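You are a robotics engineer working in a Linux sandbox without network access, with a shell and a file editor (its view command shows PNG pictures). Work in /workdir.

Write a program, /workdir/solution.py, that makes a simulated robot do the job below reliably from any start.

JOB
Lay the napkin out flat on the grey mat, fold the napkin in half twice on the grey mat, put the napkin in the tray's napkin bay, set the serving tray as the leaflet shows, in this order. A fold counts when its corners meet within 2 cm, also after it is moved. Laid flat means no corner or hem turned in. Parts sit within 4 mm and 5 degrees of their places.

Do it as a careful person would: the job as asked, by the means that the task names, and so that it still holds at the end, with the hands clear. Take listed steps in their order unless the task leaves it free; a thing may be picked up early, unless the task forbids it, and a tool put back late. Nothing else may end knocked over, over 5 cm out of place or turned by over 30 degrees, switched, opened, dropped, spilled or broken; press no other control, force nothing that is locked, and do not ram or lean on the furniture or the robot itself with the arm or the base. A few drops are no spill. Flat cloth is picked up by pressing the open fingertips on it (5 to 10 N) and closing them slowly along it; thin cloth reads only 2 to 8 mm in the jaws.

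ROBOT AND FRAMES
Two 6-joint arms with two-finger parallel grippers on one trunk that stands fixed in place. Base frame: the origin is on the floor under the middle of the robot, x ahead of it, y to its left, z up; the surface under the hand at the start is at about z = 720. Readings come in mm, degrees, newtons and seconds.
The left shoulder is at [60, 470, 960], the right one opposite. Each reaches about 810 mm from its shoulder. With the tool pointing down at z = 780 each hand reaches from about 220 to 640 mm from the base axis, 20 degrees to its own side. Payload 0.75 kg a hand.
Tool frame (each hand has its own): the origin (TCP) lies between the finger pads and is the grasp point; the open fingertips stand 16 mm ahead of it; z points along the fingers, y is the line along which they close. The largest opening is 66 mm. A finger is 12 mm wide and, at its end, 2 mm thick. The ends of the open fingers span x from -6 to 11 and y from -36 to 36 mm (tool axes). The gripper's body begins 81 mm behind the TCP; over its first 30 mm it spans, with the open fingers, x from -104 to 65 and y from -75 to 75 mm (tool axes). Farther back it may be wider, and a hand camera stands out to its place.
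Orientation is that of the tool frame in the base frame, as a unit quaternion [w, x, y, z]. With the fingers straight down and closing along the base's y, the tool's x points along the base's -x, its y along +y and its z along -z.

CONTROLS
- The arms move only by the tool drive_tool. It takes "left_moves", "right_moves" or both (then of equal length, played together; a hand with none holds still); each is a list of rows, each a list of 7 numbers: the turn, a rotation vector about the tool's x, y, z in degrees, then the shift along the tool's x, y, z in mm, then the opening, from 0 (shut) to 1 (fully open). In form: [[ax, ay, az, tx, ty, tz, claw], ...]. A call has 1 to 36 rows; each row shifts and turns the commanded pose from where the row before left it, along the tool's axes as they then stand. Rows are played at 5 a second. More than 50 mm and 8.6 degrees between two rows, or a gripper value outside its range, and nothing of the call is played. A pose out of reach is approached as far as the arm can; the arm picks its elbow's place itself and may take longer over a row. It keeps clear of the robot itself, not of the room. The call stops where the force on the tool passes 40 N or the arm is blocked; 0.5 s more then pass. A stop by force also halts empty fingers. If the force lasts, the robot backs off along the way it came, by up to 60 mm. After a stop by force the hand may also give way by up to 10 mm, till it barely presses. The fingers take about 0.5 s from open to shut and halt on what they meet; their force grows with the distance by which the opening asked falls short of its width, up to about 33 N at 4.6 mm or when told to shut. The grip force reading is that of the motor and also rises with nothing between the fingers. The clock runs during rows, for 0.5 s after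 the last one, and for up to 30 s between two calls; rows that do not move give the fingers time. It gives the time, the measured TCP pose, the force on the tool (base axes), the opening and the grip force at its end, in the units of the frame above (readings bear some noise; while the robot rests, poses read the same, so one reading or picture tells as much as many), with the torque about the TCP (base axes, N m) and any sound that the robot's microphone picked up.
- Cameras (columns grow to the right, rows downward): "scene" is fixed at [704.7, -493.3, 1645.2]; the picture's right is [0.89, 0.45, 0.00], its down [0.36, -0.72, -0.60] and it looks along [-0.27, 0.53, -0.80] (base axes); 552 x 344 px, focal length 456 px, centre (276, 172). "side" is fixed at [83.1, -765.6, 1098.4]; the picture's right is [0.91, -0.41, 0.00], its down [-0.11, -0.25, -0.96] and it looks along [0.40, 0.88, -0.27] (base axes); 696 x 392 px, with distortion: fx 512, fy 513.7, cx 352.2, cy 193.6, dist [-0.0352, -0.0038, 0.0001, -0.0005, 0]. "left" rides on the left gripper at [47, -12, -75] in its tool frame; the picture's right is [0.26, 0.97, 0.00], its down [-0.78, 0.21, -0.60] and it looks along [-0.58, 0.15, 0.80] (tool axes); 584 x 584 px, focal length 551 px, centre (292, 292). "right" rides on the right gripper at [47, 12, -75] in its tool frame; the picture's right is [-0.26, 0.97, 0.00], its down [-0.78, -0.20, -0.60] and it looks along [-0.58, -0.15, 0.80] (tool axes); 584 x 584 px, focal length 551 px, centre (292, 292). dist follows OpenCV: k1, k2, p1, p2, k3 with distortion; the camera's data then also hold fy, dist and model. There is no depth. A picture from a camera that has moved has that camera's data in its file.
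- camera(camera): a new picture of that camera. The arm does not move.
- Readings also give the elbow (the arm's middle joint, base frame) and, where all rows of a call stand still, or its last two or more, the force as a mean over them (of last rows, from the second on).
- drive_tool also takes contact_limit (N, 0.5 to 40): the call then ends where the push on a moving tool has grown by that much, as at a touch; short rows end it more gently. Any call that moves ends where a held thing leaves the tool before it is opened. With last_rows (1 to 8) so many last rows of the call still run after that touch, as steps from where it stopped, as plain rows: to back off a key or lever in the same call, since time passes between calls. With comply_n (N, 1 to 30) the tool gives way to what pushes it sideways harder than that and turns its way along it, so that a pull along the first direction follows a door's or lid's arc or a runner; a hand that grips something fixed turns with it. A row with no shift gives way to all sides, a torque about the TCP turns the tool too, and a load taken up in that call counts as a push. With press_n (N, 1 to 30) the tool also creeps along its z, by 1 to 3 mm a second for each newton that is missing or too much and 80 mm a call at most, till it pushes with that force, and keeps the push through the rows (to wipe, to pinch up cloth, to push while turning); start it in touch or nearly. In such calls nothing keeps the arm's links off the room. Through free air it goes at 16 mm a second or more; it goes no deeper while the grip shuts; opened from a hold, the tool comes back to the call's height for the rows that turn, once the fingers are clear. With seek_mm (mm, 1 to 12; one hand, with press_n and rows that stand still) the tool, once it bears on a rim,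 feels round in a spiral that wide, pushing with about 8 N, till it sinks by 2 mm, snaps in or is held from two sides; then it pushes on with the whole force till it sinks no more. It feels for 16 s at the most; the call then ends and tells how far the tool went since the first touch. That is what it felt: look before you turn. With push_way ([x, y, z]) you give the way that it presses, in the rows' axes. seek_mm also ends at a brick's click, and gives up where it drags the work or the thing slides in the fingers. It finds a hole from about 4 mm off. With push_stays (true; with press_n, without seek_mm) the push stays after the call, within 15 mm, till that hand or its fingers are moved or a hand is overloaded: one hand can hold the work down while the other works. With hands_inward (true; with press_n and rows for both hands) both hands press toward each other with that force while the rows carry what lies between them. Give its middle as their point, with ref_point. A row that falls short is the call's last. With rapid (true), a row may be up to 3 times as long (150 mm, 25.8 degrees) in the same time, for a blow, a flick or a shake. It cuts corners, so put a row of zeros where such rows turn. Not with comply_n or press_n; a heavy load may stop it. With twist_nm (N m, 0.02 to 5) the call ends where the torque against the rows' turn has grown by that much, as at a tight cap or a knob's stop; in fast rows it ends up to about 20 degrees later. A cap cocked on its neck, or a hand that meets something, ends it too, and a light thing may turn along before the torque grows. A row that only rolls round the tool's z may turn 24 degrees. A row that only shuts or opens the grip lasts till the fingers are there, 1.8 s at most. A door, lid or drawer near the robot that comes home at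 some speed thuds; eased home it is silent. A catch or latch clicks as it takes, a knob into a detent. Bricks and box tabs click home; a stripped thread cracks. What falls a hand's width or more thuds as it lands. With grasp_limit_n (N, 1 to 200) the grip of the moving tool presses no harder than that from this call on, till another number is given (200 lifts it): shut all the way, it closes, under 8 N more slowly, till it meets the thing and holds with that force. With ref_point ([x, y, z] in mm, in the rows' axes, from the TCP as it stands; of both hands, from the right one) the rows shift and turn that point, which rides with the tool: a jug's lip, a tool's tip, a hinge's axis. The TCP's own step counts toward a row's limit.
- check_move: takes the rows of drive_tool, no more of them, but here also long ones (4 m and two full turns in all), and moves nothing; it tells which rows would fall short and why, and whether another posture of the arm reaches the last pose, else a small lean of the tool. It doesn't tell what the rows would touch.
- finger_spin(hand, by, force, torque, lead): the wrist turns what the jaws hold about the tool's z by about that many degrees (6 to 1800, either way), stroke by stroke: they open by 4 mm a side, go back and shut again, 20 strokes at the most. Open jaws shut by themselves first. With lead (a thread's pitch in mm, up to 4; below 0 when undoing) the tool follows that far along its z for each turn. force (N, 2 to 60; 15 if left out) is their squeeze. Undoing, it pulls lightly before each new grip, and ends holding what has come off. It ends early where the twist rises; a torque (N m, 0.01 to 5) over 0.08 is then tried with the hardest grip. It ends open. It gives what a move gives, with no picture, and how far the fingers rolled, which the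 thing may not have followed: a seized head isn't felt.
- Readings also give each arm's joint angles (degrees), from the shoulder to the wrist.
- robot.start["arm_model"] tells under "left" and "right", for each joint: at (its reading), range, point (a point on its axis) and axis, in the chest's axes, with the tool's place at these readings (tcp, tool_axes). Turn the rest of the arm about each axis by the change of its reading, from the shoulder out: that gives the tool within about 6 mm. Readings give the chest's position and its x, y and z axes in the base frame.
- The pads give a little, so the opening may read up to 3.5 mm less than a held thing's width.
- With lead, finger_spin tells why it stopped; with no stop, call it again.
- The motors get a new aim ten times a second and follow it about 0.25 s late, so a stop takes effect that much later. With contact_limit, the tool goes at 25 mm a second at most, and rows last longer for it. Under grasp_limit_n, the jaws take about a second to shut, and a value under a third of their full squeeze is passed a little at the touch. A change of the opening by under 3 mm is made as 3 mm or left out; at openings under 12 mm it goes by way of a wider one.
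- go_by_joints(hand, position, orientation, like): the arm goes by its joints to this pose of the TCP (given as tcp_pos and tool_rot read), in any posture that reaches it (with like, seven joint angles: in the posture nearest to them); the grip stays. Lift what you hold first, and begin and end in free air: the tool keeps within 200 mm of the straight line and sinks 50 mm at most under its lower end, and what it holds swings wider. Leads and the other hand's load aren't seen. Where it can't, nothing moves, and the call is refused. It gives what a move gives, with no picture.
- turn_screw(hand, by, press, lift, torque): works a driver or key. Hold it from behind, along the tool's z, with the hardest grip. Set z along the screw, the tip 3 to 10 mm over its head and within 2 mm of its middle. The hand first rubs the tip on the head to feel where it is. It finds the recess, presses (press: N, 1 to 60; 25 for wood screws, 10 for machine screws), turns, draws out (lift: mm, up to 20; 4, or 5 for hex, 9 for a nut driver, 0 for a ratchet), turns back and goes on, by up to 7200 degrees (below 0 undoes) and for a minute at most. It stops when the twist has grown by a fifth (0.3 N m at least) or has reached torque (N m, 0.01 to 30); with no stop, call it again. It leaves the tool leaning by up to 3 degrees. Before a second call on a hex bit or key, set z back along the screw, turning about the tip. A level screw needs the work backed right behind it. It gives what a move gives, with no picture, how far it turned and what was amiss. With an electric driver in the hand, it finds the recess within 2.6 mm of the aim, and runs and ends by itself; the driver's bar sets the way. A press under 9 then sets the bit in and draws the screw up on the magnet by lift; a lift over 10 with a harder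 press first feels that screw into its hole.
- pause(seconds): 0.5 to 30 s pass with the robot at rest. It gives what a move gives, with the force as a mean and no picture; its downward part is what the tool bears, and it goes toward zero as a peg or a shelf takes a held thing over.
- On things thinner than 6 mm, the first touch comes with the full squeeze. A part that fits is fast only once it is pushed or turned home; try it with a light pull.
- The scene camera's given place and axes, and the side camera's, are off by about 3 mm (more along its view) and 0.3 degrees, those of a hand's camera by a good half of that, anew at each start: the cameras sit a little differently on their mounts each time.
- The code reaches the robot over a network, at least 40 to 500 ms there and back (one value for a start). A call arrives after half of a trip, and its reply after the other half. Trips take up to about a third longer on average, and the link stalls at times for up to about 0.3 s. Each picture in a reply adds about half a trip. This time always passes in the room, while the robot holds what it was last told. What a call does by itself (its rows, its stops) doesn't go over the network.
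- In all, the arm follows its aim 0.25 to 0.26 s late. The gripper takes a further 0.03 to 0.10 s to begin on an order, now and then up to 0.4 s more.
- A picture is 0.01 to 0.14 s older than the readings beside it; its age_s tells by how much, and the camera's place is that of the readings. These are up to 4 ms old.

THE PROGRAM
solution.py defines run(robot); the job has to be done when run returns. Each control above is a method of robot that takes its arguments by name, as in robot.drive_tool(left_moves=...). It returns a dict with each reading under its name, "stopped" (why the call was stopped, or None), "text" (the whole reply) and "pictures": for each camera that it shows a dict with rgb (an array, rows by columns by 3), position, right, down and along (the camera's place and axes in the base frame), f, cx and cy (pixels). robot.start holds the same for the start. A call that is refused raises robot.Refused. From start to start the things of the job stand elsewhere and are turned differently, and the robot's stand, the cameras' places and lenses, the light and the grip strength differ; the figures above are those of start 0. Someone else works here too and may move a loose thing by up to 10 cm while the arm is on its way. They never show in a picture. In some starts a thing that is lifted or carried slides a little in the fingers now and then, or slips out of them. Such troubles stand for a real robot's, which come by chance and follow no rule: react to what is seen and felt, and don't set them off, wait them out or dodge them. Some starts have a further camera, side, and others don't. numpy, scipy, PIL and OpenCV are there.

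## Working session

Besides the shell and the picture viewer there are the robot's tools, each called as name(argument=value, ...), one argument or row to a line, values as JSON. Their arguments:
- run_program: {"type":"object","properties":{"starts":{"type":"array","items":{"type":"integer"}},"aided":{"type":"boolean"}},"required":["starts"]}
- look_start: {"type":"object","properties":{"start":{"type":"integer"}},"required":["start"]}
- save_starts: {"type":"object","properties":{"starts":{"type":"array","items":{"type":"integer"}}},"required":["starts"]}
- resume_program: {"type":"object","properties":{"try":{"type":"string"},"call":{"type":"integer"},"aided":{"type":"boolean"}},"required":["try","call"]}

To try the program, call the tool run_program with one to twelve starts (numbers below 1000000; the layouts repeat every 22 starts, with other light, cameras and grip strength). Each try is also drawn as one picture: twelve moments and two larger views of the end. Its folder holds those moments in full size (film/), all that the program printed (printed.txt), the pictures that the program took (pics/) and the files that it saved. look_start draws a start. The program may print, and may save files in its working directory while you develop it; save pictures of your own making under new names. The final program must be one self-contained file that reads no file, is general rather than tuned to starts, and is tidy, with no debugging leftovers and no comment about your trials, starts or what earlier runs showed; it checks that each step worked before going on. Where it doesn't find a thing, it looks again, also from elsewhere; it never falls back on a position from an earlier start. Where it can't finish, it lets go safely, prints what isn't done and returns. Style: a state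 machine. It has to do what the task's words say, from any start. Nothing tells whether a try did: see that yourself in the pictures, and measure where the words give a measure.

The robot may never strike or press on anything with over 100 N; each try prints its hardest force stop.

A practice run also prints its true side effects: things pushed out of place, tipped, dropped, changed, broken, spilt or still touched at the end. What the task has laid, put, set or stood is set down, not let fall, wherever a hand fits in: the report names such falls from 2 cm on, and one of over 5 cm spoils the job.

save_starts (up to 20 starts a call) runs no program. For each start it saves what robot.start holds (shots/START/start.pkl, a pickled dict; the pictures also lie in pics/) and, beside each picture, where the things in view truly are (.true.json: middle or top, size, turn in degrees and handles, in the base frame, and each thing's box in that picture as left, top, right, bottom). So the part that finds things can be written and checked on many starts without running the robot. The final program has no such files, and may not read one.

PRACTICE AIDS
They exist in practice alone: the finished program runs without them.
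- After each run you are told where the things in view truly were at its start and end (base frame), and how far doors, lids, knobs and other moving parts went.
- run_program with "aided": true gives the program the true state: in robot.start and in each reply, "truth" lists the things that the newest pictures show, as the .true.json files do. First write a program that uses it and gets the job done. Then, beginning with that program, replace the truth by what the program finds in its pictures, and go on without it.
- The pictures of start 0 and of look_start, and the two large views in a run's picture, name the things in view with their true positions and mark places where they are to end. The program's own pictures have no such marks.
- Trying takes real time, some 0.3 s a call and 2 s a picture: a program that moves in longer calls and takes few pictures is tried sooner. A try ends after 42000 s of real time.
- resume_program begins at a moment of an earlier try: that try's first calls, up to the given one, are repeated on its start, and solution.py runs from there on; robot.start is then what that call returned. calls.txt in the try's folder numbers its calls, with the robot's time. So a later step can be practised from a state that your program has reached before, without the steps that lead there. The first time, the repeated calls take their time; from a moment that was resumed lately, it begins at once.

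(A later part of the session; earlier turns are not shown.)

```bash
cd /workdir; cat src_171/f_cloth.py
```

```text
# ------------------------------------------------------ handling the napkin

CLOTH = TABLE + 1       # where the fingertips meet flat cloth


class NapkinSteps:
    """The states that take the napkin from a heap to the tray's bay. Each returns the next one."""

    def look_down(self, spot, height=500.0, level=CLOTH, beyond=-np.inf, wide=False):
        """See the lying napkin from above: all of it that lies to the left of beyond."""
        arm, spot, views = self.left, at(spot, TABLE), []
        spots = [spot + heading(arm.azimuth(spot) + side) * 100 for side in (-90, 90)] if wide else [spot]
        while len(views) < len(spots):
            self.body.go(arm, arm.overlooking(spots[len(views)], height), speed=230)
            _D.tag = 'down'  #D
            views.append(self.body.view(arm))
            if len(views) == len(spots):
                napkin = Lying(views, level)
                hidden = napkin.hidden[napkin.hidden[:, 1] > beyond]
                if len(hidden) > 4 and len(views) < 6:
                    spots.append(at(hidden[np.argmax(norm(hidden[:, None] - spots).min(1))], TABLE))
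        self.napkin_place = napkin.frame.middle
        nap('   seen', False); log('   views', len(views), 'share', round(napkin.share, 2), 'size', napkin.frame.size, 'yaw', round(napkin.frame.yaw, 1), 'at', napkin.frame.middle[:2])  #D
        return napkin

    def look_round(self, arm, grip, level, distance):
        """See the lower end of the hanging napkin from three sides."""
        target = at(grip, level)
        stops = {angle: arm.sighting(target - heading(arm.azimuth(target) + angle) * distance, target)
                 for angle in range(-80, 81, 5)}
        stops = {angle: stop for angle, stop in stops.items() if stop and (90 if level > 1000 else 240) < stop[0][0] < 560}
        if not stops:
            raise Trouble("the hanging napkin cannot be looked at")
        least, most = min(stops) + 40, max(stops) - 40
        middle = np.clip(0, least, most) if least < most else (least + most) / 2
        views = []
        for angle in (middle - 40, middle, middle + 40):
            self.body.go(arm, stops[min(stops, key=lambda other: abs(other - angle))], speed=240)
            _D.tag = 'round!'  #D
            views.append(self.body.view(arm))
        hanging = Hanging(views, grip)
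        nap('   hang', False); log('   grip', grip, 'tip', hanging.tip, hanging.sure)  #D
        return hanging

    def rest(self, arm):
        return arm.aim((260, 300 * arm.side, 1050), 30, opening=JAW)

    def lift_napkin(self):
        """Pinch the napkin where it sticks out farthest, which is at a corner or near one."""
        body, left = self.body, self.left
        body.go(self.right, self.rest(self.right), speed=230)
        napkin = self.look_down(self.napkin_place, 420, BAY_FLOOR + 3)
        spots, middle = napkin.points[napkin.depth(napkin.points) > 16], napkin.points.mean(0)
        awkward = ((self.bay.margin(spots) < 32) & (self.tray.margin(spots) > -40) | (spots[:, 0] < 250)
                   | (norm((spots - left.shoulder)[:, :2]) > 660) | (norm(spots - self.missed) < 40))
        scores = (norm(spots - middle) if self.wanted is None else -norm(spots - self.wanted)) - 1000 * awkward
        spot = spots[scores.argmax()]
        if napkin.share > 0.6:
            # Held a little beside a corner, the napkin hangs with its side corners apart.
            spot = spots[np.argmax(scores - 1000 * (norm(spots - spot) < O('beside', 25)))]
        floor = BAY_FLOOR if self.bay.margin(spot) > 0 else TRAY_TOP if self.tray.margin(spot) > 0 else TABLE
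        spot = self.missed = at(spot, floor + 1)
        body.pinch(left, spot, left.standing(spot, left.handy(spot, bearing(spot - middle))), 40, within=5)
        self.missed, self.wanted = np.zeros(3), None
        body.go(left, left.aim(at(spot, TABLE + 120), 15), left.aim(at(middle, TABLE + 450), 60))
        self.napkin_place = np.array([360.0, 100.0, TABLE])
        return "take_hem"

    def hands(self):
        """The hand that holds the napkin, and the other one."""
        for arm in self.body.arms:
            if arm.holds:
                return arm, self.body.other(arm)
        raise Trouble("the napkin slipped from the hand")

    def pass_tip(self):
        """Let the napkin hang from one hand, and take its lowest tip, a corner, with the other."""
        body = self.body
        holder, taker = self.hands()
        side = holder.side
        high = np.array([320.0, 130.0 * side, 1400.0 if holder is self.left else 1560.0])
        body.move({holder: [holder.aim(high, 80)], taker: [self.rest(taker)]})
        hanging = self.look_round(taker, holder.place, 1100, 340)
        if not (1050 < hanging.tip[2] < 1150 and hanging.sure):
            body.go(holder, holder.aim(at(high, min(1570, high[2] + 1100 - hanging.tip[2])), 80))
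            hanging = self.look_round(taker, holder.place, 1110, 340)
        spot = hanging.tip + np.clip(hanging.section(15)[0] - hanging.tip, -8, 15) * [0.7, 0.7, 1]
        half = hanging.section(27)[1]
        R = min((taker.nearest_attitude(spot - 25 * UP, 155, roll) for roll in (0, -30, 30, -55, 55)),
                key=lambda axes: max(abs(axes[:, 1] @ half), 12))
        log('   half', half, 'across', round(abs(R[:, 1] @ half)))  #D
        self.close_on(taker, spot - R[:, 2] * 3, R, R[:, 2] * 60 + 10 * UP)
        length, low, high = holder.place[2] - taker.place[2], taker.place, np.array([340.0, 40.0 * side, 1410.0])
        body.move({holder: [holder.aim(low + length * np.array([0, 0.65 * side, 0.4]), 60),
                            holder.aim(high + length * np.array([0, 0.6 * side, -0.55]), 50)],
                   taker: [taker.aim(low + [0, -20 * side, 40], 110), taker.aim(high, 90)]})
        body.grip(holder, JAW)
        body.go(holder, holder.aim(holder.place + [-30, 100 * side, -60], 50))
        return "take_hem"

    def close_on(self, arm, grip, R, way):
        """Come along a way to hanging cloth and close on it."""
        lean, roll, side = arm.stance(grip, R)
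        before = (grip - way, R if arm.reaches(grip - way, R) else arm.nearest_attitude(grip - way, lean, roll, side), JAW)
        self.body.go(arm, before)
        _D.tag = 'near!'; self.body.view(arm)  #D
        self.body.go(arm, (grip - unit(way) * 6, R, JAW), speed=120)
        self.body.settle(arm, grip, within=3)
        _D.tag = 'at!'; self.body.view(arm)  #D
        self.body.grip(arm, 0, 2)
        show(arm, '   closed')  #D
        if not arm.holds:
            self.body.go(arm, before)
            raise Trouble("the fingers missed the hanging napkin")

    def take_hem(self):
        """With one corner in the left hand, take a hem close to the opposite corner, where it hangs singly."""
        left, right = self.left, self.right
        if self.hands()[0] is right:
            return "pass_tip"
        self.body.go(left, left.aim((340, 40, 1460), 90))
        try:
            hanging = self.look_round(right, left.place, 980, 290)
        except Trouble:
            return "pass_tip"
        if left.place[2] - hanging.tip[2] < 1.17 * NAPKIN:
            return "pass_tip"
        middle, half = hanging.section(48)
        options = []
        for hem in (middle + half, middle - half):
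            for off in range(-40, 41, 10):
                for lean in (115, 100, 85, 70):
                    yaw = bearing(middle - hem) + off
                    R = facing(yaw, lean)
                    grip = hanging.tip + (hem - hanging.tip) * O('hem_r', 0.5) + R[:, 2] * 4
                    if right.reaches(grip, R) and right.reaches(grip - R[:, 2] * 70, R):
                        awkward = max(0, abs(wrap(yaw - right.azimuth(grip) - 10)) - 30)
                        options.append((abs(off) + 0.5 * (115 - lean) + 0.6 * awkward, grip, R))
        if not options:
            raise Trouble("no hem of the hanging napkin is within reach")
        _, grip, R = min(options, key=lambda option: option[0])
        log('   section', middle, half, 'grip', grip, 'yaw', round(bearing(R[:, 2])))  #D
        self.close_on(right, grip, R, R[:, 2] * 70)
        return "lay_double"

    def lay_double(self):
        """Lay the napkin down doubled on a slant, which leaves a neighbour of the right hand's corner bare."""
        body, left, right = self.body, self.left, self.right
        chord = min(norm(left.place - right.place), 456)
        radius = 765 + np.clip(0.75 * (self.mat.middle[1] - 520), -120, 0)
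        low = np.array([330.0, 20.0, 1020.0])
        lefts = [left.aim(low + (chord - 15) * unit([0.1, 0.4, 0.9]), 80),
                 left.aim(low + [0, 40, 10] + (chord - 15) * unit([0.2, 0.9, 0.5]), 50, -50)]
        rights = [right.rolled(low, 130, -80), right.rolled(low + [0, 40, 10], 110, -90)]
        for azimuth, height, slack in ((72, 315, 0), (68.5, 265, 0), (61, 140, 0), (57, 45, 36)):
            way = heading(azimuth)
            lefts.append(left.aim(at(right.shoulder + way * (radius + chord - slack), TABLE + height), 0, azimuth - 180))
            rights.append(right.rolled(at(right.shoulder + way * radius, TABLE + max(height, 180)), 70, -90))
        body.go_both(lefts[:3], rights[:3], speed=170)
        body.wait(0.5)
        nap('hung')  #D
        body.go_both(lefts[3:], rights[3:], speed=130)
        if not left.holds or not right.holds:
            raise Trouble("the napkin slipped from a hand")
        self.bare_side = bearing(left.tips - right.tips) + 118
        body.grip(left, JAW, 2)
        body.go(left, left.aim(left.place + [0, 30, 120]))
        return "take_neighbour"

    def take_neighbour(self):
        body, left, right = self.body, self.left, self.right
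        napkin = self.look_down(right.tips + heading(self.bare_side - 63) * 240, 400, beyond=np.inf)
        corner, hems, cut = napkin.corner(self.bare_side)
        held, free = sorted(hems, key=lambda hem: -hem @ unit(right.tips - corner))
        log('   corner', corner, 'cut', round(cut), 'apart', round(norm(corner - right.tips)), 'held', round(bearing(held)), round(bearing(right.tips - corner)))  #D
        spot = corner + free * 33 + held * 14
        if (cut > 26.5 or not 0.55 < norm(corner - right.tips) / NAPKIN < 1.1 or self.tray.margin(spot) > -32
                or held @ unit(at(right.tips - corner, 0)) < 0.9):
            self.wanted = corner + heading(self.bare_side - 30) * 150
            raise Trouble("no neighbouring corner lies bare")
        try:
            body.pinch(left, spot, left.standing(spot, bearing(held)), 40, within=4)
        except Trouble:
            spot = spot + free * 8 + held * 6
            body.pinch(left, spot, left.standing(spot, bearing(held)), 50, within=4)
        body.go(left, left.aim(left.place + 80 * UP + 20 * held, 0, bearing(held)), speed=120)
        return "lay_flat"

    def lay_flat(self):
        """Hold the napkin up by two neighbouring corners and draw it down toward the robot."""
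        body, left, right = self.body, self.left, self.right
        far = right.within_reach(min(620, self.mat.middle[0] + 130), 768) + 390 * UP
        near = right.within_reach(300, 690) + 80 * UP
        back = unit(at(far - near, 0))
        across = np.cross(UP, back)

        def pair(p, lean, roll, drop=0.0):
            return left.aim(p + across * 342 - drop * UP, 0, bearing(-across)), right.rolled(p, lean, roll)

        high = pair(far + 10 * UP, 70, -165)
        body.go_both([left.aim((520, 450, 1080), 0, -100), high[0]], [right.rolled((500, 120, 1100), 70, -130), high[1]], speed=170)
        body.wait(1.5)
        nap('curtain')  #D
        body.go_both(*zip(pair(far - back * 30 - 8 * UP, 70, -165), pair(far - back * 190 - 165 * UP, 60, -160),
                          pair(near, 45, O('roll_e', -150), 25)), speed=150)
        nap('laid')  #D
        if not left.holds or not right.holds:
            raise Trouble("the napkin slipped from a hand")
        body.grip(right, 30, 2)
        body.go(right, (right.place - right.pose[1][:, 2] * 90, right.pose[1], None))
        body.smooth_out(left, back * 14)
        body.go(right, self.rest(right), speed=230)
        self.napkin_place = near + (back + across) * NAPKIN / 2
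        return "spread"

    def clear_edge(self):
        """From this y on, the mat is clear of the tray."""
        return max(self.mat.corners[:, 1].min(), self.tray.corners[:, 1].max() + 10)

    def clearance(self, outline):
        """How far an outline keeps inside the mat and off the tray."""
        return np.minimum(self.mat.margin(outline), -self.tray.margin(outline)).min(-1)

    def pull(self, napkin, way, turned=0.0):
        """Slide the lying napkin that way by its leading edge; taken off its middle line, it turns as it trails."""
        way, middle = at(way, 0), napkin.points.mean(0)
        spots = napkin.points[napkin.depth(napkin.points) > 30]
        far = np.maximum(*[norm((spots + end - self.left.shoulder)[:, :2]) for end in (0, way)])
        spots = spots[(self.tray.margin(spots) < -45) & (far < 640)]
        if not len(spots):
            raise Trouble("the napkin cannot be slid from where it lies")
        lead = heading(bearing(way) - turned)
        spot = spots[np.argmax((spots - middle) @ lead - 2 * norm(np.cross(spots - middle, lead)))]
        swing = (1 - np.exp(-norm(way) / 300)) * wrap(bearing(way) - bearing(spot - middle))
        goal = middle + way + turn(0, 0, swing) @ (spot - middle)
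        log('   pull', spot, goal - spot, 'swing', round(swing))  #D
        self.body.slide(self.left, spot, goal, self.left.azimuth((spot + goal) / 2))
        self.napkin_place = napkin.frame.middle + way

    def centre_on_mat(self, napkin, size):
        """Slide the napkin, which should have that size, clear onto the mat and about square to it."""
        frame = napkin.frame
        outline = Frame((0, 0), 0.6 * frame.yaw, size).outline * [1, 1, 0]
        middles = np.array([self.mat.place(x, y) for x in range(-140, 100, 6) for y in range(-140, 140, 6)])
        middles = middles[middles[:, 0] + outline[:, 0].min() > 235]
        scores = np.minimum(self.clearance(middles[:, None] + outline), 28) - middles[:, :2] @ [0.06, 0.03]
        self.pull(napkin, middles[scores.argmax()] - frame.middle, np.clip(-1.3 * frame.yaw, -25, 25))

    def spread(self):
        """Slide the napkin onto the mat, and away from any corner that lies tucked under."""
        tugs = 0
        for _ in range(10):
            napkin = self.look_down(self.napkin_place, wide=True)
            if napkin.share < 0.7:
                raise Trouble("the napkin does not lie open")
            if self.clearance(napkin.outline) < 6:
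                self.centre_on_mat(napkin, (NAPKIN, NAPKIN))
                continue
            corners = napkin.corners()
            lacks = NAPKIN - norm(corners - np.roll(corners, 1, 0))
            cuts = np.array([napkin.corner(napkin.frame.yaw + angle)[2] for angle in (-135, -45, 45, 135)])
            log('   sides', NAPKIN - lacks, 'cuts', np.round(cuts))  #D
            if napkin.share > 0.94 and cuts.max() < 14 and lacks.max() < 12:
                self.flat = napkin
                return "hand_over_hem"
            tugs += 1
            if tugs > 3:
                break
            worst = corners[np.argmax(cuts + np.maximum(lacks, np.roll(lacks, -1)).clip(0))]
            self.pull(napkin, unit(napkin.frame.middle - worst) * 80)
        raise Trouble("the napkin does not lie flat")

    def pinch_middle(self, spot, yaw, lean, opening, **options):
        """Pinch the napkin on its middle line, which runs between two stripes, along yaw and close by the spot."""
        body, left = self.body, self.left
        R = left.standing(spot, yaw, lean)
        body.go(left, (spot - R[:, 2] * TIP + 50 * UP, R, JAW), speed=180)
        _D.tag = 'line!'  #D
        line = stripe_border(body.view(left), spot + UP, heading(yaw + 90)) - UP
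        log('   line off', round((line - spot) @ heading(yaw + 90), 1))  #D
        body.pinch(left, line + heading(yaw + 90) * O('bias', 0), R, opening, within=O('within', 1.5), **options)
        nap('pinched')  #D
        return line

    def hand_over_hem(self):
        """Pinch the middle of the right hem and give it, doubled, to the right hand."""
        body, left, right, corners = self.body, self.left, self.right, self.flat.corners()
        hem = corners[:2].mean(0)
        crease = self.crease = unit(corners[2:].mean(0) - hem)
        yaw = bearing(crease)
        spot = self.pinch_middle(hem + crease * 14, yaw - 180, 15, 40)
        meeting = next(p for p in spot - np.outer(range(4, 500, 2), crease) if norm((p - right.shoulder)[:2]) < 766)
        raised, R = at(meeting, TABLE + 215), left.pose[1]
        grip, level, _ = right.pointing(raised - 22 * UP, yaw, 76)
        body.go_both([left.poised(at(spot, TABLE + 108), R), left.poised(at(spot, TABLE + 215), R),
                      left.poised(raised, facing(yaw - 180, 35))],
                     [(grip - level[:, 2] * gap, level, JAW) for gap in (170, 140, 100)], speed=110)
        body.settle(left, raised - left.pose[1][:, 2] * TIP, tries=1)
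        nap('offered')  #D
        self.close_on(right, left.tips - 20 * UP - level[:, 2] * 3, level, level[:, 2] * 85)
        body.grip(left, 40, 2)
        body.go(left, (left.place + crease * 40 + 60 * UP, None, JAW))
        return "pinch_hem"

    def pinch_hem(self):
        """Pinch the middle of the left hem too."""
        right = self.right
        napkin = self.look_down(right.tips + self.crease * 250, beyond=right.tips[1] + 220)
        far, near = (napkin.corner(bearing(self.crease) + angle)[0] for angle in (-40, 40))
        along, spot = unit(far - near), (far + near) / 2
        crease = np.cross(UP, along)
        log('   corners', far, near, round(norm(far - near)))  #D
        if abs(norm(far - near) - NAPKIN) > 80:
            raise Trouble("the left hem does not lie open")
        hem = napkin.outline[np.abs((napkin.outline - spot) @ along) < 18]
        self.pinch_middle(spot + crease * (np.percentile((hem - spot) @ crease, 85) - 16), bearing(crease), 0, 40)
        return "fold_first"

    def fold_first(self):
        """Lift the napkin by the line between the hands and draw it down taut, so that the halves lie on each other."""
        body, left, right = self.body, self.left, self.right
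        far, near = right.within_reach(575, 762), right.within_reach(338, 712)
        way, span, rise = unit(near - far), NAPKIN - 51, O('rise1', 10)
        crease = np.cross(way, UP)
        R = turn(0, 0, wrap(bearing(crease) - bearing(left.pose[1][:, 1]) + 90, 180)) @ left.pose[1]

        def pair(share, height):
            grip = at(far + (near - far) * share, TABLE + height)
            lean = np.interp(height, (34, 56, 80), (50, 60, 72))
            ahead = span + TIP * np.sin(np.radians(lean))
            return left.poised(grip + crease * ahead + rise * UP, R), right.pointing(grip, bearing(crease), lean)

        level = right.tips + unit(at(left.tips - right.tips, 0)) * span + rise * UP
        body.go(left, left.poised(level, left.pose[1]), speed=130)
        body.go_both([left.poised(at(level, TABLE + 205 + rise), left.pose[1]), pair(0.0, 205)[0]],
                     [right.pointing(at(right.place, TABLE + 205), bearing(self.crease), 72), pair(0.0, 205)[1]], speed=130)
        body.wait(1.0)
        nap('hang'); log('   span', round(norm(left.tips - right.tips)), round(span), left.force, right.force, left.width, right.width)  #D
        body.go_both(*zip(*[pair(*key) for key in ((0.05, 165), (0.25, 140), (0.55, 110), (0.8, 70), (1.0, 36))]), speed=100)
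        nap('laid')  #D
        if not left.holds or not right.holds:
            raise Trouble("the napkin slipped from a hand")
        body.grip(right, 30, 2)
        body.go(right, (right.place - right.pose[1][:, 2] * 70 + 30 * UP, right.pose[1], None), speed=150)
        body.go(right, self.rest(right), speed=230)
        nap('free')  #D
        body.go(left, left.poised(at(left.tips + way * 20, TABLE + 16), left.pose[1]), speed=80)
        body.let_go(left, way * 15)
        self.napkin_place, self.napkin_yaw = near + crease * NAPKIN / 2 - way * NAPKIN / 4, bearing(-way)
        return "settle_strip"

    def look_at_folded(self, size):
        """See the folded napkin, whose frame has its x axis pointing away from the last fold, and check its size."""
        napkin = self.look_down(self.napkin_place, 480, wide=size[1] > 300)
        frame = napkin.align(self.napkin_yaw)
        self.napkin_yaw = frame.yaw
        if np.abs(frame.size - size).max() > 40:
            raise Trouble("the fold is not straight")
        return napkin

    def settle_strip(self):
        """Slide the folded strip wholly onto the mat."""
        for _ in range(3):
            napkin = self.look_at_folded((NAPKIN / 2, NAPKIN))
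            if self.clearance(napkin.outline) > 6:
                nap('strip', False)  #D
                return "turn_strip"
            self.centre_on_mat(napkin, napkin.frame.size + [80, 0])
        raise Trouble("the folded strip does not lie on the mat")

    def swing(self, frame, angle, goal):
        """Turn the folded napkin by drawing one end round: that end which brings it nearest to the goal."""
        options = []
        for side in range(4):
            out, reach = heading(frame.yaw + 90 * side), frame.size[side % 2] / 2 - 34
            spot, lever = frame.middle + out * reach, reach + frame.size @ frame.size / 12 / reach
            for ahead in (0.3, 0.6, 1.0) if frame.size[side % 2] > 0.8 * frame.size.max() else ():
                pivot = spot - lever * (out - np.sign(angle) * ahead * np.cross(UP, out))
                end, middle = (pivot + turn(0, 0, angle) @ (p - pivot) for p in (spot, frame.middle))
                outline = Frame(middle, frame.yaw + angle, frame.size).outline
                worst = min(self.clearance(outline), 10) + sum(min(p[0] - 270, 640 - norm((p - self.left.shoulder)[:2]), 0) for p in (spot, end))
                options.append((norm(middle - goal) - 6 * worst - 30 * ahead, spot, end, middle))
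        _, spot, end, self.napkin_place = min(options, key=lambda option: option[0])
        log('   swing', round(angle), spot, end, 'to', self.napkin_place)  #D
        self.body.slide(self.left, spot, end, self.left.azimuth((spot + end) / 2), angle)
        self.napkin_yaw = frame.yaw + angle

    def turn_strip(self):
        """Turn and slide the strip until it points at the tray, with room to be folded toward it."""
        goal = np.array([max(self.mat.corners[:, 0].min() + 150, 420), self.clear_edge() + O('room', 335), TABLE])
        for _ in range(6):
            napkin = self.look_at_folded((NAPKIN / 2, NAPKIN))
            frame = napkin.frame
            log('   yaw', round(frame.yaw), 'goal', goal)  #D
            if abs(frame.yaw) > 12:
                self.swing(frame, -frame.yaw, goal)
            elif np.any(np.abs(frame.own(goal)) > (45, 20)):
                self.pull(napkin, goal - frame.middle)
            else:
                self.strip = napkin
                return "fold_second"
        raise Trouble("the strip cannot be turned")

    def fold_second(self):
        """Pinch the strip's middle and carry it over the near half, which turns over under the far one."""
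        body, left, corners = self.body, self.left, self.strip.corners()
        way = unit(corners[:2].sum(0) - corners[2:].sum(0))
        yaw = bearing(way) + 90
        rel('start', way)  #D
        spot = self.pinch_middle(corners.mean(0) + heading(yaw) * O('off', 0), yaw, 0, JAW, newtons=12, ridge=26)
        rel('pinched', way)  #D
        keys = O('keys', ((0, 80, 0), (70, 140, 8), (130, 150, 18), (190, 130, 28), (245, 90, 38), (280, 45, 40), (300, 14, 40)))
        stops = [left.poised(at(spot + way * run, TABLE + height), facing(yaw, 0, pitch)) for run, height, pitch in keys]
        body.go(left, *stops[:3], speed=O('speed', 100)); nap('top'); stops = stops[3:]  #D
        body.go(left, *stops, speed=O('speed', 100))
        nap('laid2')  #D
        if not left.holds:
            raise Trouble("the napkin slipped from the hand")
        body.let_go(left, way * 15)
        self.napkin_place, self.napkin_yaw = spot + way * (keys[-1][0] - 60), bearing(-way)
        return "check_square"

    def check_square(self):
        napkin = self.square = self.look_at_folded((NAPKIN / 2, NAPKIN / 2))
        nap('square', False); rel('end', -heading(self.napkin_yaw))  #D
        return None
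```

```bash
cd /workdir; cat src/h_job.py; cat src/z_dev.py; cat dev/main.py; cat dev/x.py
```

```text
# ------------------------------------------------------------------ the job

# For each pair of survey pictures and each hand: place, lean and yaw.
SURVEY = [(((300, 330, 1080), -10, -30), ((230, -280, 1050), -5, 10)),
          (((250, 170, 1060), 0, 10), ((330, -330, 1020), -15, 60)),
          (((430, 330, 980), -15, -95), ((260, -170, 940), 5, -20)),
          (((330, 110, 940), 15, -40), ((470, -330, 960), 0, 110)),
          (((300, 420, 1150), -15, -5), ((300, -40, 1030), 5, 20)),
          (((480, 380, 1200), -25, 100), ((380, -60, 930), 25, 70)),
          (((400, 30, 960), 20, 0), ((300, -400, 1000), 0, 30)),
          (((480, 120, 1000), 10, -130), ((380, -330, 900), 15, 40))]

# Where the job goes on after a trouble in each state.
FALLBACK = dict(survey="survey", lift_napkin="lift_napkin", pass_tip="take_hem", take_hem="take_hem",
                lay_double="take_hem", take_neighbour="lift_napkin", lay_flat="take_hem", spread="lift_napkin",
                hand_over_hem="spread", pinch_hem="spread", fold_first="spread", turn_strip="lift_napkin",
                hand_over_fold="turn_strip", pinch_hems="turn_strip", fold_second="lift_napkin", check_square="lift_napkin", stow="check_square", check_bay="lift_napkin",
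                find_parts="find_parts", choose_way="find_parts", aim_at_seat="find_parts", take_part="find_parts",
                carry_part="put_back", seat_part="put_back", stand_part="find_parts", put_back="find_parts",
                check_part="find_parts", press_cap="find_parts", check_tray="find_parts")


class Job(NapkinSteps, TraySteps):
    """The state machine."""

    def __init__(self, body):
        self.body, self.left, self.right = body, body.left, body.right
        self.tray = self.mat = self.napkin_place = None
        self.napkin_yaw = 0.0
        self.troubles, self.fallback = 0, "survey"
        self.missed, self.wanted = np.zeros(3), None
        self.parts = all_parts()

    @property
    def bay(self):
        return Frame(self.tray.place(-40, 0), self.tray.yaw, (232, 250))

    def survey(self):
        """Look at the table from many sides, calibrate the arms by it and find the tray and the mat."""
        body, views = self.body, []
        for left, right in SURVEY:
            body.go_both([self.left.aim(*left, JAW)], [self.right.aim(*right, JAW)], speed=240)
            views += [body.view(arm) for arm in body.arms]
        miss, rays = calibrate(body.arms, views)
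        if miss > 0.6 or min(rays) < 100:
            raise Trouble("the hands' pictures do not fit together")
        self.tray, self.mat = find_tray(views), find_mat(views)
        self.napkin_place = Lying(views, TABLE + 25).frame.middle
        return "lift_napkin"

    def free_hands(self, keeper=None):
        """Set down what the hands hold, but for the keeper, and raise them."""
        body = self.body
        for arm in body.arms:
            if arm is keeper:
                continue
            if arm.holds and not keeper:
                out = at(arm.place - arm.shoulder, 0)
                spot = arm.shoulder + unit(out) * min(norm(out), 730)
                if arm.place[2] > TABLE + 250:
                    spot = arm.within_reach(420, 700 if arm is self.right else 400)
                body.go(arm, (at(spot, min(arm.place[2], TABLE + 110)), None, None), speed=130)
            body.grip(arm, JAW, 2)
            body.go(arm, arm.aim(at(arm.place + [0, 60 * arm.side, 0], max(arm.place[2], TABLE + 200)), 40))

    def recover(self):
        """Make ready for the state that follows a trouble."""
        holder = next((arm for arm in self.body.arms if arm.holds), None)
        if self.fallback == "put_back" and self.part.is_in(self.move[0]):
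            return self.fallback
        if self.fallback in ("find_parts", "put_back"):
            for arm in self.body.arms:
                if arm.opening == 0:
                    self.body.grip(arm, min(arm.width + 14, JAW), 2)
            return "find_parts"
        if self.fallback == "take_hem" and holder:
            self.free_hands(holder)
            self.body.go(holder, holder.aim(at(holder.place, max(holder.place[2], TABLE + 300)), 70))
            return self.fallback
        self.free_hands()
        return "lift_napkin" if self.fallback == "take_hem" else self.fallback

    def run(self, state="survey"):
        while state and self.troubles <= O('troubles', 2):
            _D.state = state; _D.tag = ''; save_state(self, state); log(f'== {state} t={_D.now} real={time.time() - _D.t0:.0f}')  #D
            if state == O('until', None) and _D.calls > _D.begun: return  #D
            try:
                state = getattr(self, state)()
            except Trouble as trouble:
                print(f"{state}: {trouble}")
                log('!!', state, trouble)  #D
                self.troubles += 1
                self.fallback, state = FALLBACK.get(state, self.fallback), "recover"


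# ==== development only ====
import pickle, time, os, io, json, traceback
np.set_printoptions(suppress=True, precision=1, linewidth=220)
class _D: n = 0; truth = {}; t0 = time.time(); now = 0; last = None; tag = ''; calls = 0; variant = 0; opt = {}; state = ''
class _Spy:
    def __init__(s, robot):
        s._r = robot; s.start = robot.start; s.Refused = robot.Refused; _D.last = robot.start; _D.t0 = time.time()
        for t in robot.start.get('truth') or []: _D.truth[t['name']] = t
    def __getattr__(s, name):
        f = getattr(s._r, name)
        def call(**kw):
            if time.time() - _D.t0 > O('real', 2400): raise SystemError('out of real time')
            _D.calls += 1; r = f(**kw)
            for t in r.get('truth') or []: _D.truth[t['name']] = t
            if 'time' in r: _D.now = r['time']; _D.last = r
            open('text.txt','a').write(f'--- {_D.calls} {name} {[(k,len(v) if isinstance(v,list) else v) for k,v in kw.items()]}\n'+r.get('text','')+'\n')
            for k in r:
                if 'out of reach' in k: log('   SHORT', k[:10], r[k])
            if r.get('stopped'): log('   STOP', name, r['stopped'][:110])
            if name == 'camera':
                p = dict(r['pictures'][kw['camera']])
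                p.update(cam=kw['camera'], tag=_D.tag, state=_D.state, truth=r.get('truth'), calls=_D.calls, cal={a.name: (a.offsets, a.mount) for a in _D.body.arms},
                         read={k: v for k, v in _D.last.items() if k not in ('pictures', 'text', 'truth', 'arm_model')})
                pickle.dump(p, open(f'p{_D.n:03d}.pkl', 'wb')); _D.n += 1
            return r
        return call
def log(*a):
    with open('log.txt', 'a') as f: print(f'[{_D.calls}]', *a, file=f)
def dev_body(robot):
    if 'arm_model' not in robot.start: robot.start['arm_model'] = pickle.load(open('/workdir/shots/0/start.pkl', 'rb'))['arm_model']
    _D.body = Body(_Spy(robot)); return _D.body
def show(arm, tag=''):
    p = arm.place; lean, yaw, side = arm.stance(*arm.pose); yaw += arm.azimuth(p)
    log(tag, arm.name, p, f'lean {lean:.1f} side {side:.1f} yaw {yaw:.1f} w {arm.width}', 'F', arm.force)
def pic(b, cam, tag=''):
    _D.tag = tag; v = b.view(cam); _D.tag = ''; return v
def corners(): return np.array(_D.truth['napkin']['own_corners'], float)
def gaps():
    c = corners(); return [int(norm(c[i] - c[j])) for i, j in ((0, 1), (1, 2), (2, 3), (3, 0), (0, 2), (1, 3))]
def nap(tag='', look=True):
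    if not _D.truth: return
    if look and O('side', 0): pic(_D.body, 'side', tag + '_s')
    if look: pic(_D.body, 'scene', tag)
    t = _D.truth.get('napkin')
    if t: log(tag, 'NAP', corners().astype(int).tolist(), 'open', t['lies_open'], 'top', t['top_z'], 'gaps', gaps())
def rel(tag, way):
    if not _D.truth: return
    c = corners(); c = (c - c.mean(0)) @ np.array([np.cross(way, UP), way, UP]).T
    log('   rel', tag, '(crease,way,up)', np.round(c).astype(int).tolist())
def off(part, foot):
    t = _D.truth.get(part.name)
    return '' if t is None or foot is None else foot - np.array(t['centre']) + part.height / 2 * UP
def seat_error(part):
    t, tray = _D.truth.get(part.name), _D.truth.get('serving tray')
    if t is None: return ''
    if part.is_cap: base = np.array(_D.truth[part.seat.name]['centre']) + part.seat.height / 2 * UP
    else: base = Frame(tray['centre'], tray['yaw'] + 90, (1, 1)).place(WELLS_X, part.seat, TRAY_TOP)
    return 'TRUE', np.array(t['centre']) - part.height / 2 * UP - base, 'tilt', t['tilt'], tray['centre'][:2]
def start_no(): return int(os.getcwd().split('start')[-1].split('_')[0])
class _P(pickle.Pickler):
    def persistent_id(s, o):
        if isinstance(o, Arm): return ('arm', o.name)
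        if isinstance(o, Body): return ('body',)
        if globals().get(type(o).__name__) is type(o) and type(o).__module__ == Arm.__module__: return ('obj', type(o).__name__, o.__dict__)
class _U(pickle.Unpickler):
    def persistent_load(s, k):
        if k[0] == 'arm': return getattr(_D.body, k[1])
        if k[0] == 'body': return _D.body
        o = object.__new__(globals()[k[1]]); o.__dict__.update(k[2]); return o
def save_state(job, name):
    arms = [(a.offsets, a.mount, a.command, a.opening, a.lag, a.slack) for a in _D.body.arms]
    _P(open(f's{_D.calls:04d}_{name}.pkl', 'wb')).dump((name, _D.calls, arms, {k: v for k, v in job.__dict__.items()}, _D.truth))
def fix_shapes(job):
    new = all_parts()
    for a, b in zip(new, job.parts): a.foot, a.seated, a.tried = b.foot, b.seated, getattr(b, 'tried', False)
    if getattr(job, 'part', None): job.part = next(p for p in new if p.name == job.part.name)
    job.parts = new
def load_state(job, path):
    name, _D.calls, arms, d, truth = _U(open(path, 'rb')).load(); job.__dict__.update(d); fix_shapes(job); _D.truth = {**truth, **_D.truth}
    for a, v in zip(_D.body.arms, arms): a.offsets, a.mount, a.command, a.opening, a.lag, a.slack = (*v, np.zeros(6))[:6]
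    return name
def order():
    """options of this run; resumed runs take theirs in turn from the queue"""
    plan = json.load(open('/workdir/plan.json')); opt = dict(plan.get('all', {}))
    if _D.first['time'] > 1:
        for n, o in enumerate(plan['queue']):
            if o['start'] != start_no(): continue
            try: os.mkdir(f'/workdir/var/{n}'); opt.update(o); break
            except FileExistsError: pass
        else: raise SystemError('no order')
    return opt
def O(key, default): return _D.opt.get(key, default)
def hangs(job, tag='hang'):
    if not _D.truth: return
    nap(tag); c = corners(); a = unit(at(job.left.tips - job.right.tips, 0))
    log('      along/across/down', np.round((c - job.left.tips) @ np.array([a, np.cross(a, UP), -UP]).T).astype(int).tolist())
def order():
    """options of this run; resumed runs take theirs in turn from the queue"""
    plan = json.load(open('/workdir/plan.json')); opt = dict(plan.get('all', {}))
    if _D.first['time'] > 1:
        for n, o in enumerate(plan['queue']):
            if o['start'] != start_no(): continue
            try: os.mkdir(f'/workdir/var/{n}'); opt.update(o); break
            except FileExistsError: pass
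        else: raise SystemError('no order')
    return opt
def O(key, default): return _D.opt.get(key, default)
def run(robot):
    _D.first = dict(robot.start); _D.opt = order(); job = Job(dev_body(robot)); state = 'survey'
    if 'state' in _D.opt: state = load_state(job, _D.opt['state']); state = O('begin', state); job.troubles = 0
    _D.begun = _D.calls; log('options', _D.opt)
    try: job.run(state)
    except Exception: log(traceback.format_exc()); print(traceback.format_exc()[-600:])
    log(f'== end t={_D.now} real={time.time() - _D.t0:.0f}')
def _f2(self):
    body, left, corners = self.body, self.left, self.strip.corners()
    way = unit(corners[:2].sum(0) - corners[2:].sum(0))
    yaw = bearing(way) + 90; lean = O('lean', 0)
    spot = corners.mean(0) + heading(yaw) * O('off', 0)
    body.go(left, (spot + 66 * UP, facing(yaw), JAW), speed=180)
    spot = stripe_border(body.view(left), spot + UP, heading(yaw + 90)) - UP
    R = left.standing(spot, yaw, lean); n = O('n2', 12)
    spot = body.touch(left, spot, R, JAW, 1.5); show(left, '   touch'); nap('flat')
    for k, width in enumerate(O('gathers', (26, 26))):
        if k: body.bear(left, [(spot + UP * rise, R, w) for rise, w in ((6, last), (12, last), (12, last), (12, JAW), (12, JAW), (6, JAW))], 0)
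        body.bear(left, [(spot, R, w) for w in [JAW, JAW, *np.linspace(JAW, width, 10)]], n); last = width
        nap('ridge')
    up = O('up', 6)
    body.bear(left, [(spot + UP * up, R, w) for w in (last, last, last, 18, 12, 6, 0, 0)], 0)
    nap('pinched'); log('   pinch w', left.width, left.tips - spot)
    if O('only', 0): return 'check_square'
    keys = O('keys', ((0, 80, 0), (60, 150, 5), (110, 158, 15), (170, 140, 25), (225, 100, 32), (260, 55, 35), (280, 24, 35)))
    stops = [left.poised(at(spot + way * run, TABLE + height), turn(heading(yaw) * pitch) @ R) for run, height, pitch in keys]
    body.go(left, *stops[:3], speed=O('speed', 100)); nap('top'); log('   tips', left.tips - spot)
    body.go(left, *stops[3:], speed=O('speed', 100))
    nap('laid2')
    body.let_go(left, way * 15)
    self.look_down(spot + way * (keys[-1][0] - 60), 400, beyond=np.inf); rel('end', way)
    return 'check_square'
Job.f2 = _f2
def _ch(self):
    body, left = self.body, self.left
    t = _D.truth['napkin']; napkin = self.look_down(np.array(t['centre']), 400, beyond=np.inf)
    out = heading(napkin.align(90).yaw + 135); way = -heading(napkin.frame.yaw); rel('before', way)
    C = napkin.outline[np.argmax(napkin.outline @ out)]; spot = C - out * O('in3', 12)
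    R = left.standing(spot, left.handy(spot, bearing(out) + 90))
    body.pinch(left, spot, R, O('open3', 48), O('n3', 2), within=4)
    nap('pinched'); rel('pinched', way)
    keys = O('keys', ((-30, 90, 0), (-130, 230, 0), (-230, 275, 0), (-190, 235, 10), (-110, 190, 20), (-20, 135, 30), (40, 70, 35), (80, 18, 35)))
    stops = [left.poised(at(spot + out * run, TABLE + height), turn(np.cross(UP, out) * pitch) @ R) for run, height, pitch in keys]
    body.go(left, *stops[:3], speed=110); nap('top'); rel('top', way)
    body.go(left, *stops[3:], speed=110); nap('laid2')
    body.let_go(left, out * 15)
    self.look_down(spot + out * (keys[-1][0] - 100), 400, beyond=np.inf); rel('end', way)
    return 'stow'
Job.ch = _ch
def _s2(self):
    body, left, corners = self.body, self.left, self.strip.corners()
    way = unit(corners[:2].sum(0) - corners[2:].sum(0)); yaw = bearing(way) + 90
    spot = self.pinch_middle(corners.mean(0) + heading(yaw) * O('off', 0), yaw, 0, JAW, newtons=12, ridge=26)
    h, bay = O('h', 140), self.bay; x = O('x', 10)
    def stop(y, z, pitch, x=x): return left.poised(bay.place(x, 135 + y, TABLE + z), facing(bay.yaw, 0, pitch))
    body.go(left, left.poised(at(spot, TABLE + 80), facing(yaw)), left.poised(at(spot + way * 60, TABLE + h), facing(yaw)), stop(60, h, 0), speed=120); nap('top'); rel('top', way)
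    body.go(left, stop(0, h + 8, 0), stop(-O('deep', 95), h + 6, 0), speed=120); nap('top'); rel('top', way)
    body.go(left, stop(0, h + 8, 0), stop(70, h + 4, -10), speed=120); nap('top'); rel('top', way)
    body.go(left, stop(140, h - 25, -25, x + 10), stop(200, 70, -38, x + 25), stop(250, 14, -40, x + 40), speed=120); nap('laid2')
    body.let_go(left, -way * 15)
    self.look_down(bay.place(x + 30, 320), 400, beyond=np.inf); rel('end', -way)
    return 'stow'
Job.s2 = _s2
```

```bash
cd /workdir; sed -n 262,330p src/a_core.py; cat src/d_cloth_sight.py; cat src/c_plan.py | head -50
```

```text
    def handy(self, p, yaw):
        """Of yaw and its opposite, the one that rolls the wrist less."""
        return self.azimuth(p) + wrap(yaw - self.azimuth(p), 180)

    def poised(self, spot, R, opening=None):
        """A stop with the fingertips on a spot, leaning away from R as little as the reach demands."""
        out = np.cross(heading(self.azimuth(spot)), UP)
        for lean in sorted(range(-30, 61, 2), key=abs):
            axes = turn(out * lean) @ R
            if self.reaches(spot - axes[:, 2] * TIP, axes, 1.5):
                return spot - axes[:, 2] * TIP, axes, opening
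        raise Trouble(f"the {self.name} hand cannot reach {np.round(spot)}")

    def standing(self, spot, yaw, lean=0.0):
        """Tool axes with both fingertips on a spot, closing across yaw and leaning as near to lean as may be."""
        for change in sorted(range(-44, 45, 2), key=abs):
            R = facing(yaw, lean + change)
            if all(self.reaches(spot - R[:, 2] * TIP + rise * UP, R, spare) for rise, spare in ((-24, 0), (0, 1.5), (50, 1.5))):
                return R
        raise Trouble(f"the {self.name} hand cannot stand at {np.round(spot)}")

    def pointing(self, p, yaw, lean, opening=None):
        """A stop with the fingers as near to that yaw and lean as the reach allows."""
        ways = [(way, change) for way in np.linspace(yaw, self.azimuth(p), 6) for change in range(-30, 22, 3)]
        for way, change in sorted(ways, key=lambda option: abs(option[0] - yaw) + abs(option[1])):
            if self.reaches(p, facing(way, lean + change)):
                return p, facing(way, lean + change), opening
        raise Trouble(f"the {self.name} hand cannot reach {np.round(p)}")

    def within_reach(self, x, radius):
        """The spot on the table at that x and that far from the shoulder, toward the other arm."""
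        across = np.sqrt(radius ** 2 - (x - self.shoulder[0]) ** 2)
        return np.array([x, self.shoulder[1] - self.side * across, TABLE])

    def overlooking(self, spot, height):
        """A stop from which the camera looks down at a spot, as steeply as the arm allows."""
        out = heading(self.azimuth(spot))
        ways = [(slant, share) for slant in range(0, 66, 3) for share in (1.0, 0.88, 0.76)]
        for slant, share in sorted(ways, key=lambda way: way[0] - 200 * way[1]):
            stop = self.sighting(spot + height * share * (turn(np.cross(out, UP) * slant) @ UP), spot, bearing(out))
            if stop:
                return stop
        raise Trouble(f"the {self.name} camera cannot look at {np.round(spot)}")

    def sighting(self, eye, target, yaw=None):
        """A stop that puts the hand's camera at eye, looking at target; None if it is out of reach."""
        mirror = np.array([1, self.side, 1])
        way = unit(np.asarray(target, float) - eye)
        yaw = bearing(way) if yaw is None else yaw
        tilt = np.degrees(np.arctan2(way @ heading(yaw), -way[2]))
        R = facing(yaw, tilt - 36)
        R = turn_between(R @ (CAMERA_SIGHT * mirror), way) @ R
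        p = eye - R @ (CAMERA_PLACE * mirror)
        return (p, R, JAW) if self.reaches(p, R) else None


# ---------------------------------------------------------------- pictures

FINGER_SHAPES = ([[0, 118], [135, 105], [132, 195], [0, 435]],
                 [[445, 245], [472, 192], [584, 255], [584, 584], [505, 584]])


class View:
    """A picture with its camera; a hand camera's place follows the arm's calibration."""

    def __init__(self, name, picture, arm=None):
        self.name, self.arm, self.rgb = name, arm, np.asarray(picture["rgb"])
        self.focal = np.array([picture["f"], picture.get("fy", picture["f"])])
        self.centre = np.array([picture["cx"], picture["cy"]])


# ------------------------------------------------------- seeing the napkin

NAPKIN = 372.0      # length of a hem
CHECK = NAPKIN / 12.5   # period of its pattern


def redness(rgb):
    r, g, b = np.moveaxis(rgb / (rgb.sum(-1, keepdims=True) + 40), -1, 0)
    return r - g - 1.6 * np.abs(g - b - 0.004) - np.maximum(g - b - 0.025, 0)


def checks(red):
    """The red checks of the napkin and the pink ones that adjoin them."""
    pink = cv2.morphologyEx((red > 0.028).astype(np.uint8), cv2.MORPH_OPEN, disc(3))
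    strong = cv2.morphologyEx((red > 0.085).astype(np.uint8), cv2.MORPH_OPEN, disc(3))
    _, labels = cv2.connectedComponents(pink)
    return np.isin(labels, np.unique(labels[(strong > 0) & (pink > 0)])).astype(np.uint8)


def outline_in(view, distance):
    """Where a picture shows the napkin (1), something else (0) or nothing that can be told (-1)."""
    per_mm = view.focal[0] / distance
    mask = cv2.morphologyEx(checks(redness(balanced(view))), cv2.MORPH_CLOSE, disc(24 * per_mm))
    mask = cv2.dilate(mask, disc(6 * per_mm)).astype(np.int8)
    mask[view.free() == 0] = -1
    return mask


def sample(image, pixels, outside):
    u = np.round(pixels).astype(int)
    inside = (u >= 0).all(-1) & (u < image.shape[1::-1]).all(-1)
    return np.where(inside, image[np.where(inside, u[..., 1], 0), np.where(inside, u[..., 0], 0)], outside)


def stripe_border(view, spot, way):
    """The spot, moved that way or back onto the nearest border between two stripes."""
    steps, rows = np.arange(-44.0, 45.0), np.arange(-30.0, 31.0, 2)[:, None]
    red = view.shows(redness(balanced(view)), spot + rows[..., None] * np.cross(way, UP) + steps[:, None] * way)
    weights = np.isfinite(red) * np.cos(steps / 90 * np.pi) ** 2 * np.cos(rows / 64 * np.pi) + 1e-9
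    red = np.clip(np.nan_to_num(red), 0, 0.25)
    wave = ((red - np.average(red, 1, weights, keepdims=True)) * weights).sum(0) @ np.exp(-2j * np.pi / CHECK * steps)
    return spot + way * wrap(CHECK * (0.25 - np.angle(wave) / (2 * np.pi)), CHECK / 2)


class Hanging:
    """The lower end of the hanging napkin, carved out by its outlines in several views."""

    def __init__(self, views, grip):
        self.views = views
        self.masks = [outline_in(view, norm(view.eye[:2] - grip[:2])) for view in views]
        span = np.arange(-170, 171, 4.0)
        grid = np.stack(np.meshgrid(grip[0] + span, grip[1] + span, np.arange(max(grip[2] - 600, TABLE + 40), grip[2] - 80, 4.0),
                                    indexing="ij"), -1)
        votes = np.array([sample(mask, view.project(grid), -1) for view, mask in zip(views, self.masks)])
        labels, count = ndimage.label((votes != 0).all(0) & ((votes > 0).sum(0) >= 2), np.ones((3, 3, 3)))
        if not count:
            raise Trouble("the napkin is not seen hanging from the hand")
        sizes = np.bincount(labels.ravel())[1:]
        self.tip = self.lowest(grid[np.isin(labels, 1 + np.flatnonzero(sizes > 0.05 * sizes.max()))])
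        # Seen edge-on, the very tip is too thin to show, so one view may miss it.
        self.tip = self.lowest(grid[(norm(grid - self.tip) < 38) & ((votes > 0).sum(0) >= 2)])
        self.sure = all(sample(mask, view.project(self.tip - 12 * UP), -1) >= 0 for view, mask in zip(views, self.masks))

    @staticmethod
    def lowest(points):
        points = points[points[:, 2] < points[:, 2].min() + 3]
        return points[np.argmin(norm(points - np.median(points, 0)))] + UP

    def section(self, height):
        """The middle of the napkin that far above its tip, and the way from there to one of its hems."""
        middle = self.tip
        for level in np.linspace(0, height, int(height / 6) + 1)[1:]:
            middle = at(middle, self.tip[2] + level)
            acrosses, middles, halves = [], [], []
            steps = np.arange(-level * 1.5 - 15, level * 1.5 + 15)
            for view, mask in zip(self.views, self.masks):
                across = unit(np.cross(UP, middle - view.eye))
                runs, count = ndimage.label(sample(mask, view.project(middle + steps[:, None] * across), -1) > 0)
                if count:
                    run = steps[runs == runs[runs > 0][np.argmin(np.abs(steps[runs > 0]))]]
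                    acrosses.append(across[:2])
                    middles.append(run.mean())
                    halves.append(max(np.ptp(run) / 2 - 3, 0))
            if len(acrosses) < 2:
                raise Trouble("the napkin's tip is not seen clearly")
            middle = middle + at(np.linalg.lstsq(acrosses, middles, rcond=None)[0], 0)
        ways = np.array([heading(a) for a in range(0, 180, 3)])
        shares = np.abs(ways[:, :2] @ np.transpose(acrosses))
        lengths = np.minimum(shares @ halves / (shares ** 2).sum(1), 1.1 * height)
        best = np.argmin(norm(shares * lengths[:, None] - halves))
        return middle, ways[best] * lengths[best]


class Lying:
    """The outline and pattern of the napkin where it lies, from views above it."""

    def __init__(self, views, level=TABLE + 1):
        self.level, points = level, plan(level)
        images = [balanced(view) for view in views]
        self.red = mosaic(views, map(redness, images), points)
        pink, strong = (cv2.morphologyEx((self.red > least).astype(np.uint8), cv2.MORPH_OPEN, disc(3))
                        for least in (0.026, 0.085))
        pink &= cv2.dilate(strong, disc(44 / CELL))
        labels, _ = ndimage.label(cv2.morphologyEx(pink, cv2.MORPH_CLOSE, disc(34 / CELL)))
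        sizes = np.bincount(labels.ravel(), minlength=2)[1:] * CELL ** 2
        if sizes.max() < 0.04 * NAPKIN ** 2:
            raise Trouble("the napkin is not seen")
        self.mask = self.with_white_checks(labels == 1 + sizes.argmax(), mosaic(views, [rgb.min(-1) for rgb in images], points))
        self.share = self.mask.sum() * CELL ** 2 / NAPKIN ** 2
        self.points = points[self.mask]
        self.outline = points[self.mask & ~ndimage.binary_erosion(self.mask)]
        self.hidden = points[self.mask & ndimage.binary_dilation(np.isnan(self.red), iterations=3)]
        middle, size, yaw = cv2.minAreaRect(self.outline[:, :2].astype(np.float32))
        self.frame = Frame(middle, wrap(yaw, 90), np.array(size if abs(wrap(yaw, 180)) < 45 else size[::-1]) + CELL)

    @staticmethod
    def with_white_checks(mask, light):
        """Add the light patches on the border of the coloured checks, unless they reach far out as the table does."""
        gap = ndimage.distance_transform_edt(~mask) * CELL
        ring = (gap > 14) & (gap < 30) & np.isfinite(light)
        total, weight = (cv2.GaussianBlur(np.where(ring, layer, 0).astype(np.float32), (0, 0), 10 / CELL) for layer in (light, 1))
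        patches, _ = ndimage.label((gap > 0) & (light * weight > 1.3 * total))
        mask = mask | ~np.isin(patches, [0, *np.unique(patches[gap > 20])])
        labels, _ = ndimage.label(cv2.morphologyEx(mask.astype(np.uint8), cv2.MORPH_OPEN, disc(3)))
        return ndimage.binary_fill_holes(labels == 1 + np.bincount(labels.ravel())[1:].argmax())

    def depth(self, spots):
        """How far inside the outline the spots lie."""
        cells = np.moveaxis(np.asarray(spots)[..., :2] - PLAN_CORNER, -1, 0) / CELL
        return ndimage.map_coordinates(ndimage.distance_transform_edt(self.mask) * CELL, cells.reshape(2, -1), order=1)

    def stripes(self, spot, yaws, reach=36.0):
        """Strength and phase, as complex numbers, of the stripes that cross each yaw round a spot."""
        offsets, red = self.points - at(spot, self.level), np.nan_to_num(np.clip(self.red[self.mask], 0, 0.25))
        near = norm(offsets) < reach
        weights = np.cos(norm(offsets[near]) / reach * np.pi / 2)
        red = (red[near] - np.average(red[near], weights=weights)) * weights / weights.sum()
        return np.exp(-2j * np.pi / CHECK * np.array([heading(yaw) for yaw in yaws]) @ offsets[near].T) @ red

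    def corner(self, outward):
        """The corner that points about that way: its place, the ways of its hems and how much is cut off it."""
        point = self.outline[np.argmax(self.outline @ heading(outward))]
        near = self.points[norm(self.points - point) < 50]
        inward = bearing(near.mean(0) - point)
        yaws = inward - 45 + np.arange(-30.0, 31.0)
        strength = np.abs(self.stripes(near.mean(0), yaws)) + np.abs(self.stripes(near.mean(0), yaws + 90))
        hems = np.array([heading(yaws[strength.argmax()] + angle) for angle in (0, 90)])
        place = at((np.min(near @ hems.T, 0) - CELL / 2) @ hems, self.level)
        return place, hems, norm(self.outline - place).min()

    def corners(self):
        return np.array([self.corner(self.frame.yaw + angle)[0] for angle in (-135, -45, 45, 135)])

    def align(self, yaw):
        """Take the side that is nearest to that yaw for the frame's x axis."""
        quarters = round((yaw - self.frame.yaw) / 90)
        self.frame = Frame(self.frame.middle, self.frame.yaw + 90 * quarters, np.roll(self.frame.size, quarters))
        return self.frame


# ------------------------------------------------------ the table from above

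CELL = 2.0
PLAN_CORNER, PLAN_CELLS = np.array([130.0, -560.0]), (390, 740)
MAT_SIZE, TRAY_SIZE = np.array([540.0, 560.0]), np.array([330.0, 270.0])
TRAY_TOP, BAY_FLOOR = TABLE + 20, TABLE + 6


def plan(level):
    """A grid of points over the table: rows run along x, columns along y."""
    cells = np.moveaxis(np.indices(PLAN_CELLS), 0, -1)
    return np.dstack([PLAN_CORNER + cells * CELL, np.full(PLAN_CELLS, level)])


def mosaic(views, images, points):
    """What most of the views show at the points."""
    with warnings.catch_warnings(action="ignore"):
        return np.nanmedian([view.shows(image, points) for view, image in zip(views, images)], 0)


def disc(size):
    size = max(int(size), 1) | 1
    return cv2.getStructuringElement(cv2.MORPH_ELLIPSE, (size, size))


def balanced(view):
    """The picture, smoothed a little and rid of its colour cast."""
    rgb = cv2.GaussianBlur(view.rgb.astype(np.float32), (0, 0), 0.9)
    pixels = rgb[view.free() > 0][::7]
    pixels = pixels[(pixels.max(1) < 245) & (pixels.min(1) > 45) & (pixels.min(1) > 0.72 * pixels.max(1))]
    cast = np.median(pixels / pixels.mean(1, keepdims=True), 0) if len(pixels) > 500 else 1.0
    return rgb / np.float32(cast)


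class Frame:
    """A rectangle on the table."""

    def __init__(self, middle, yaw, size):
        self.middle, self.yaw, self.size = at(middle, TABLE), yaw, np.asarray(size)

    def place(self, x, y, z=TABLE):
        return at(self.middle + turn(0, 0, self.yaw) @ [x, y, 0], z)

    def own(self, points):
        return ((np.asarray(points) - self.middle) @ turn(0, 0, self.yaw))[..., :2]

    def margin(self, points):
        """How far the points lie inside the rectangle."""
```

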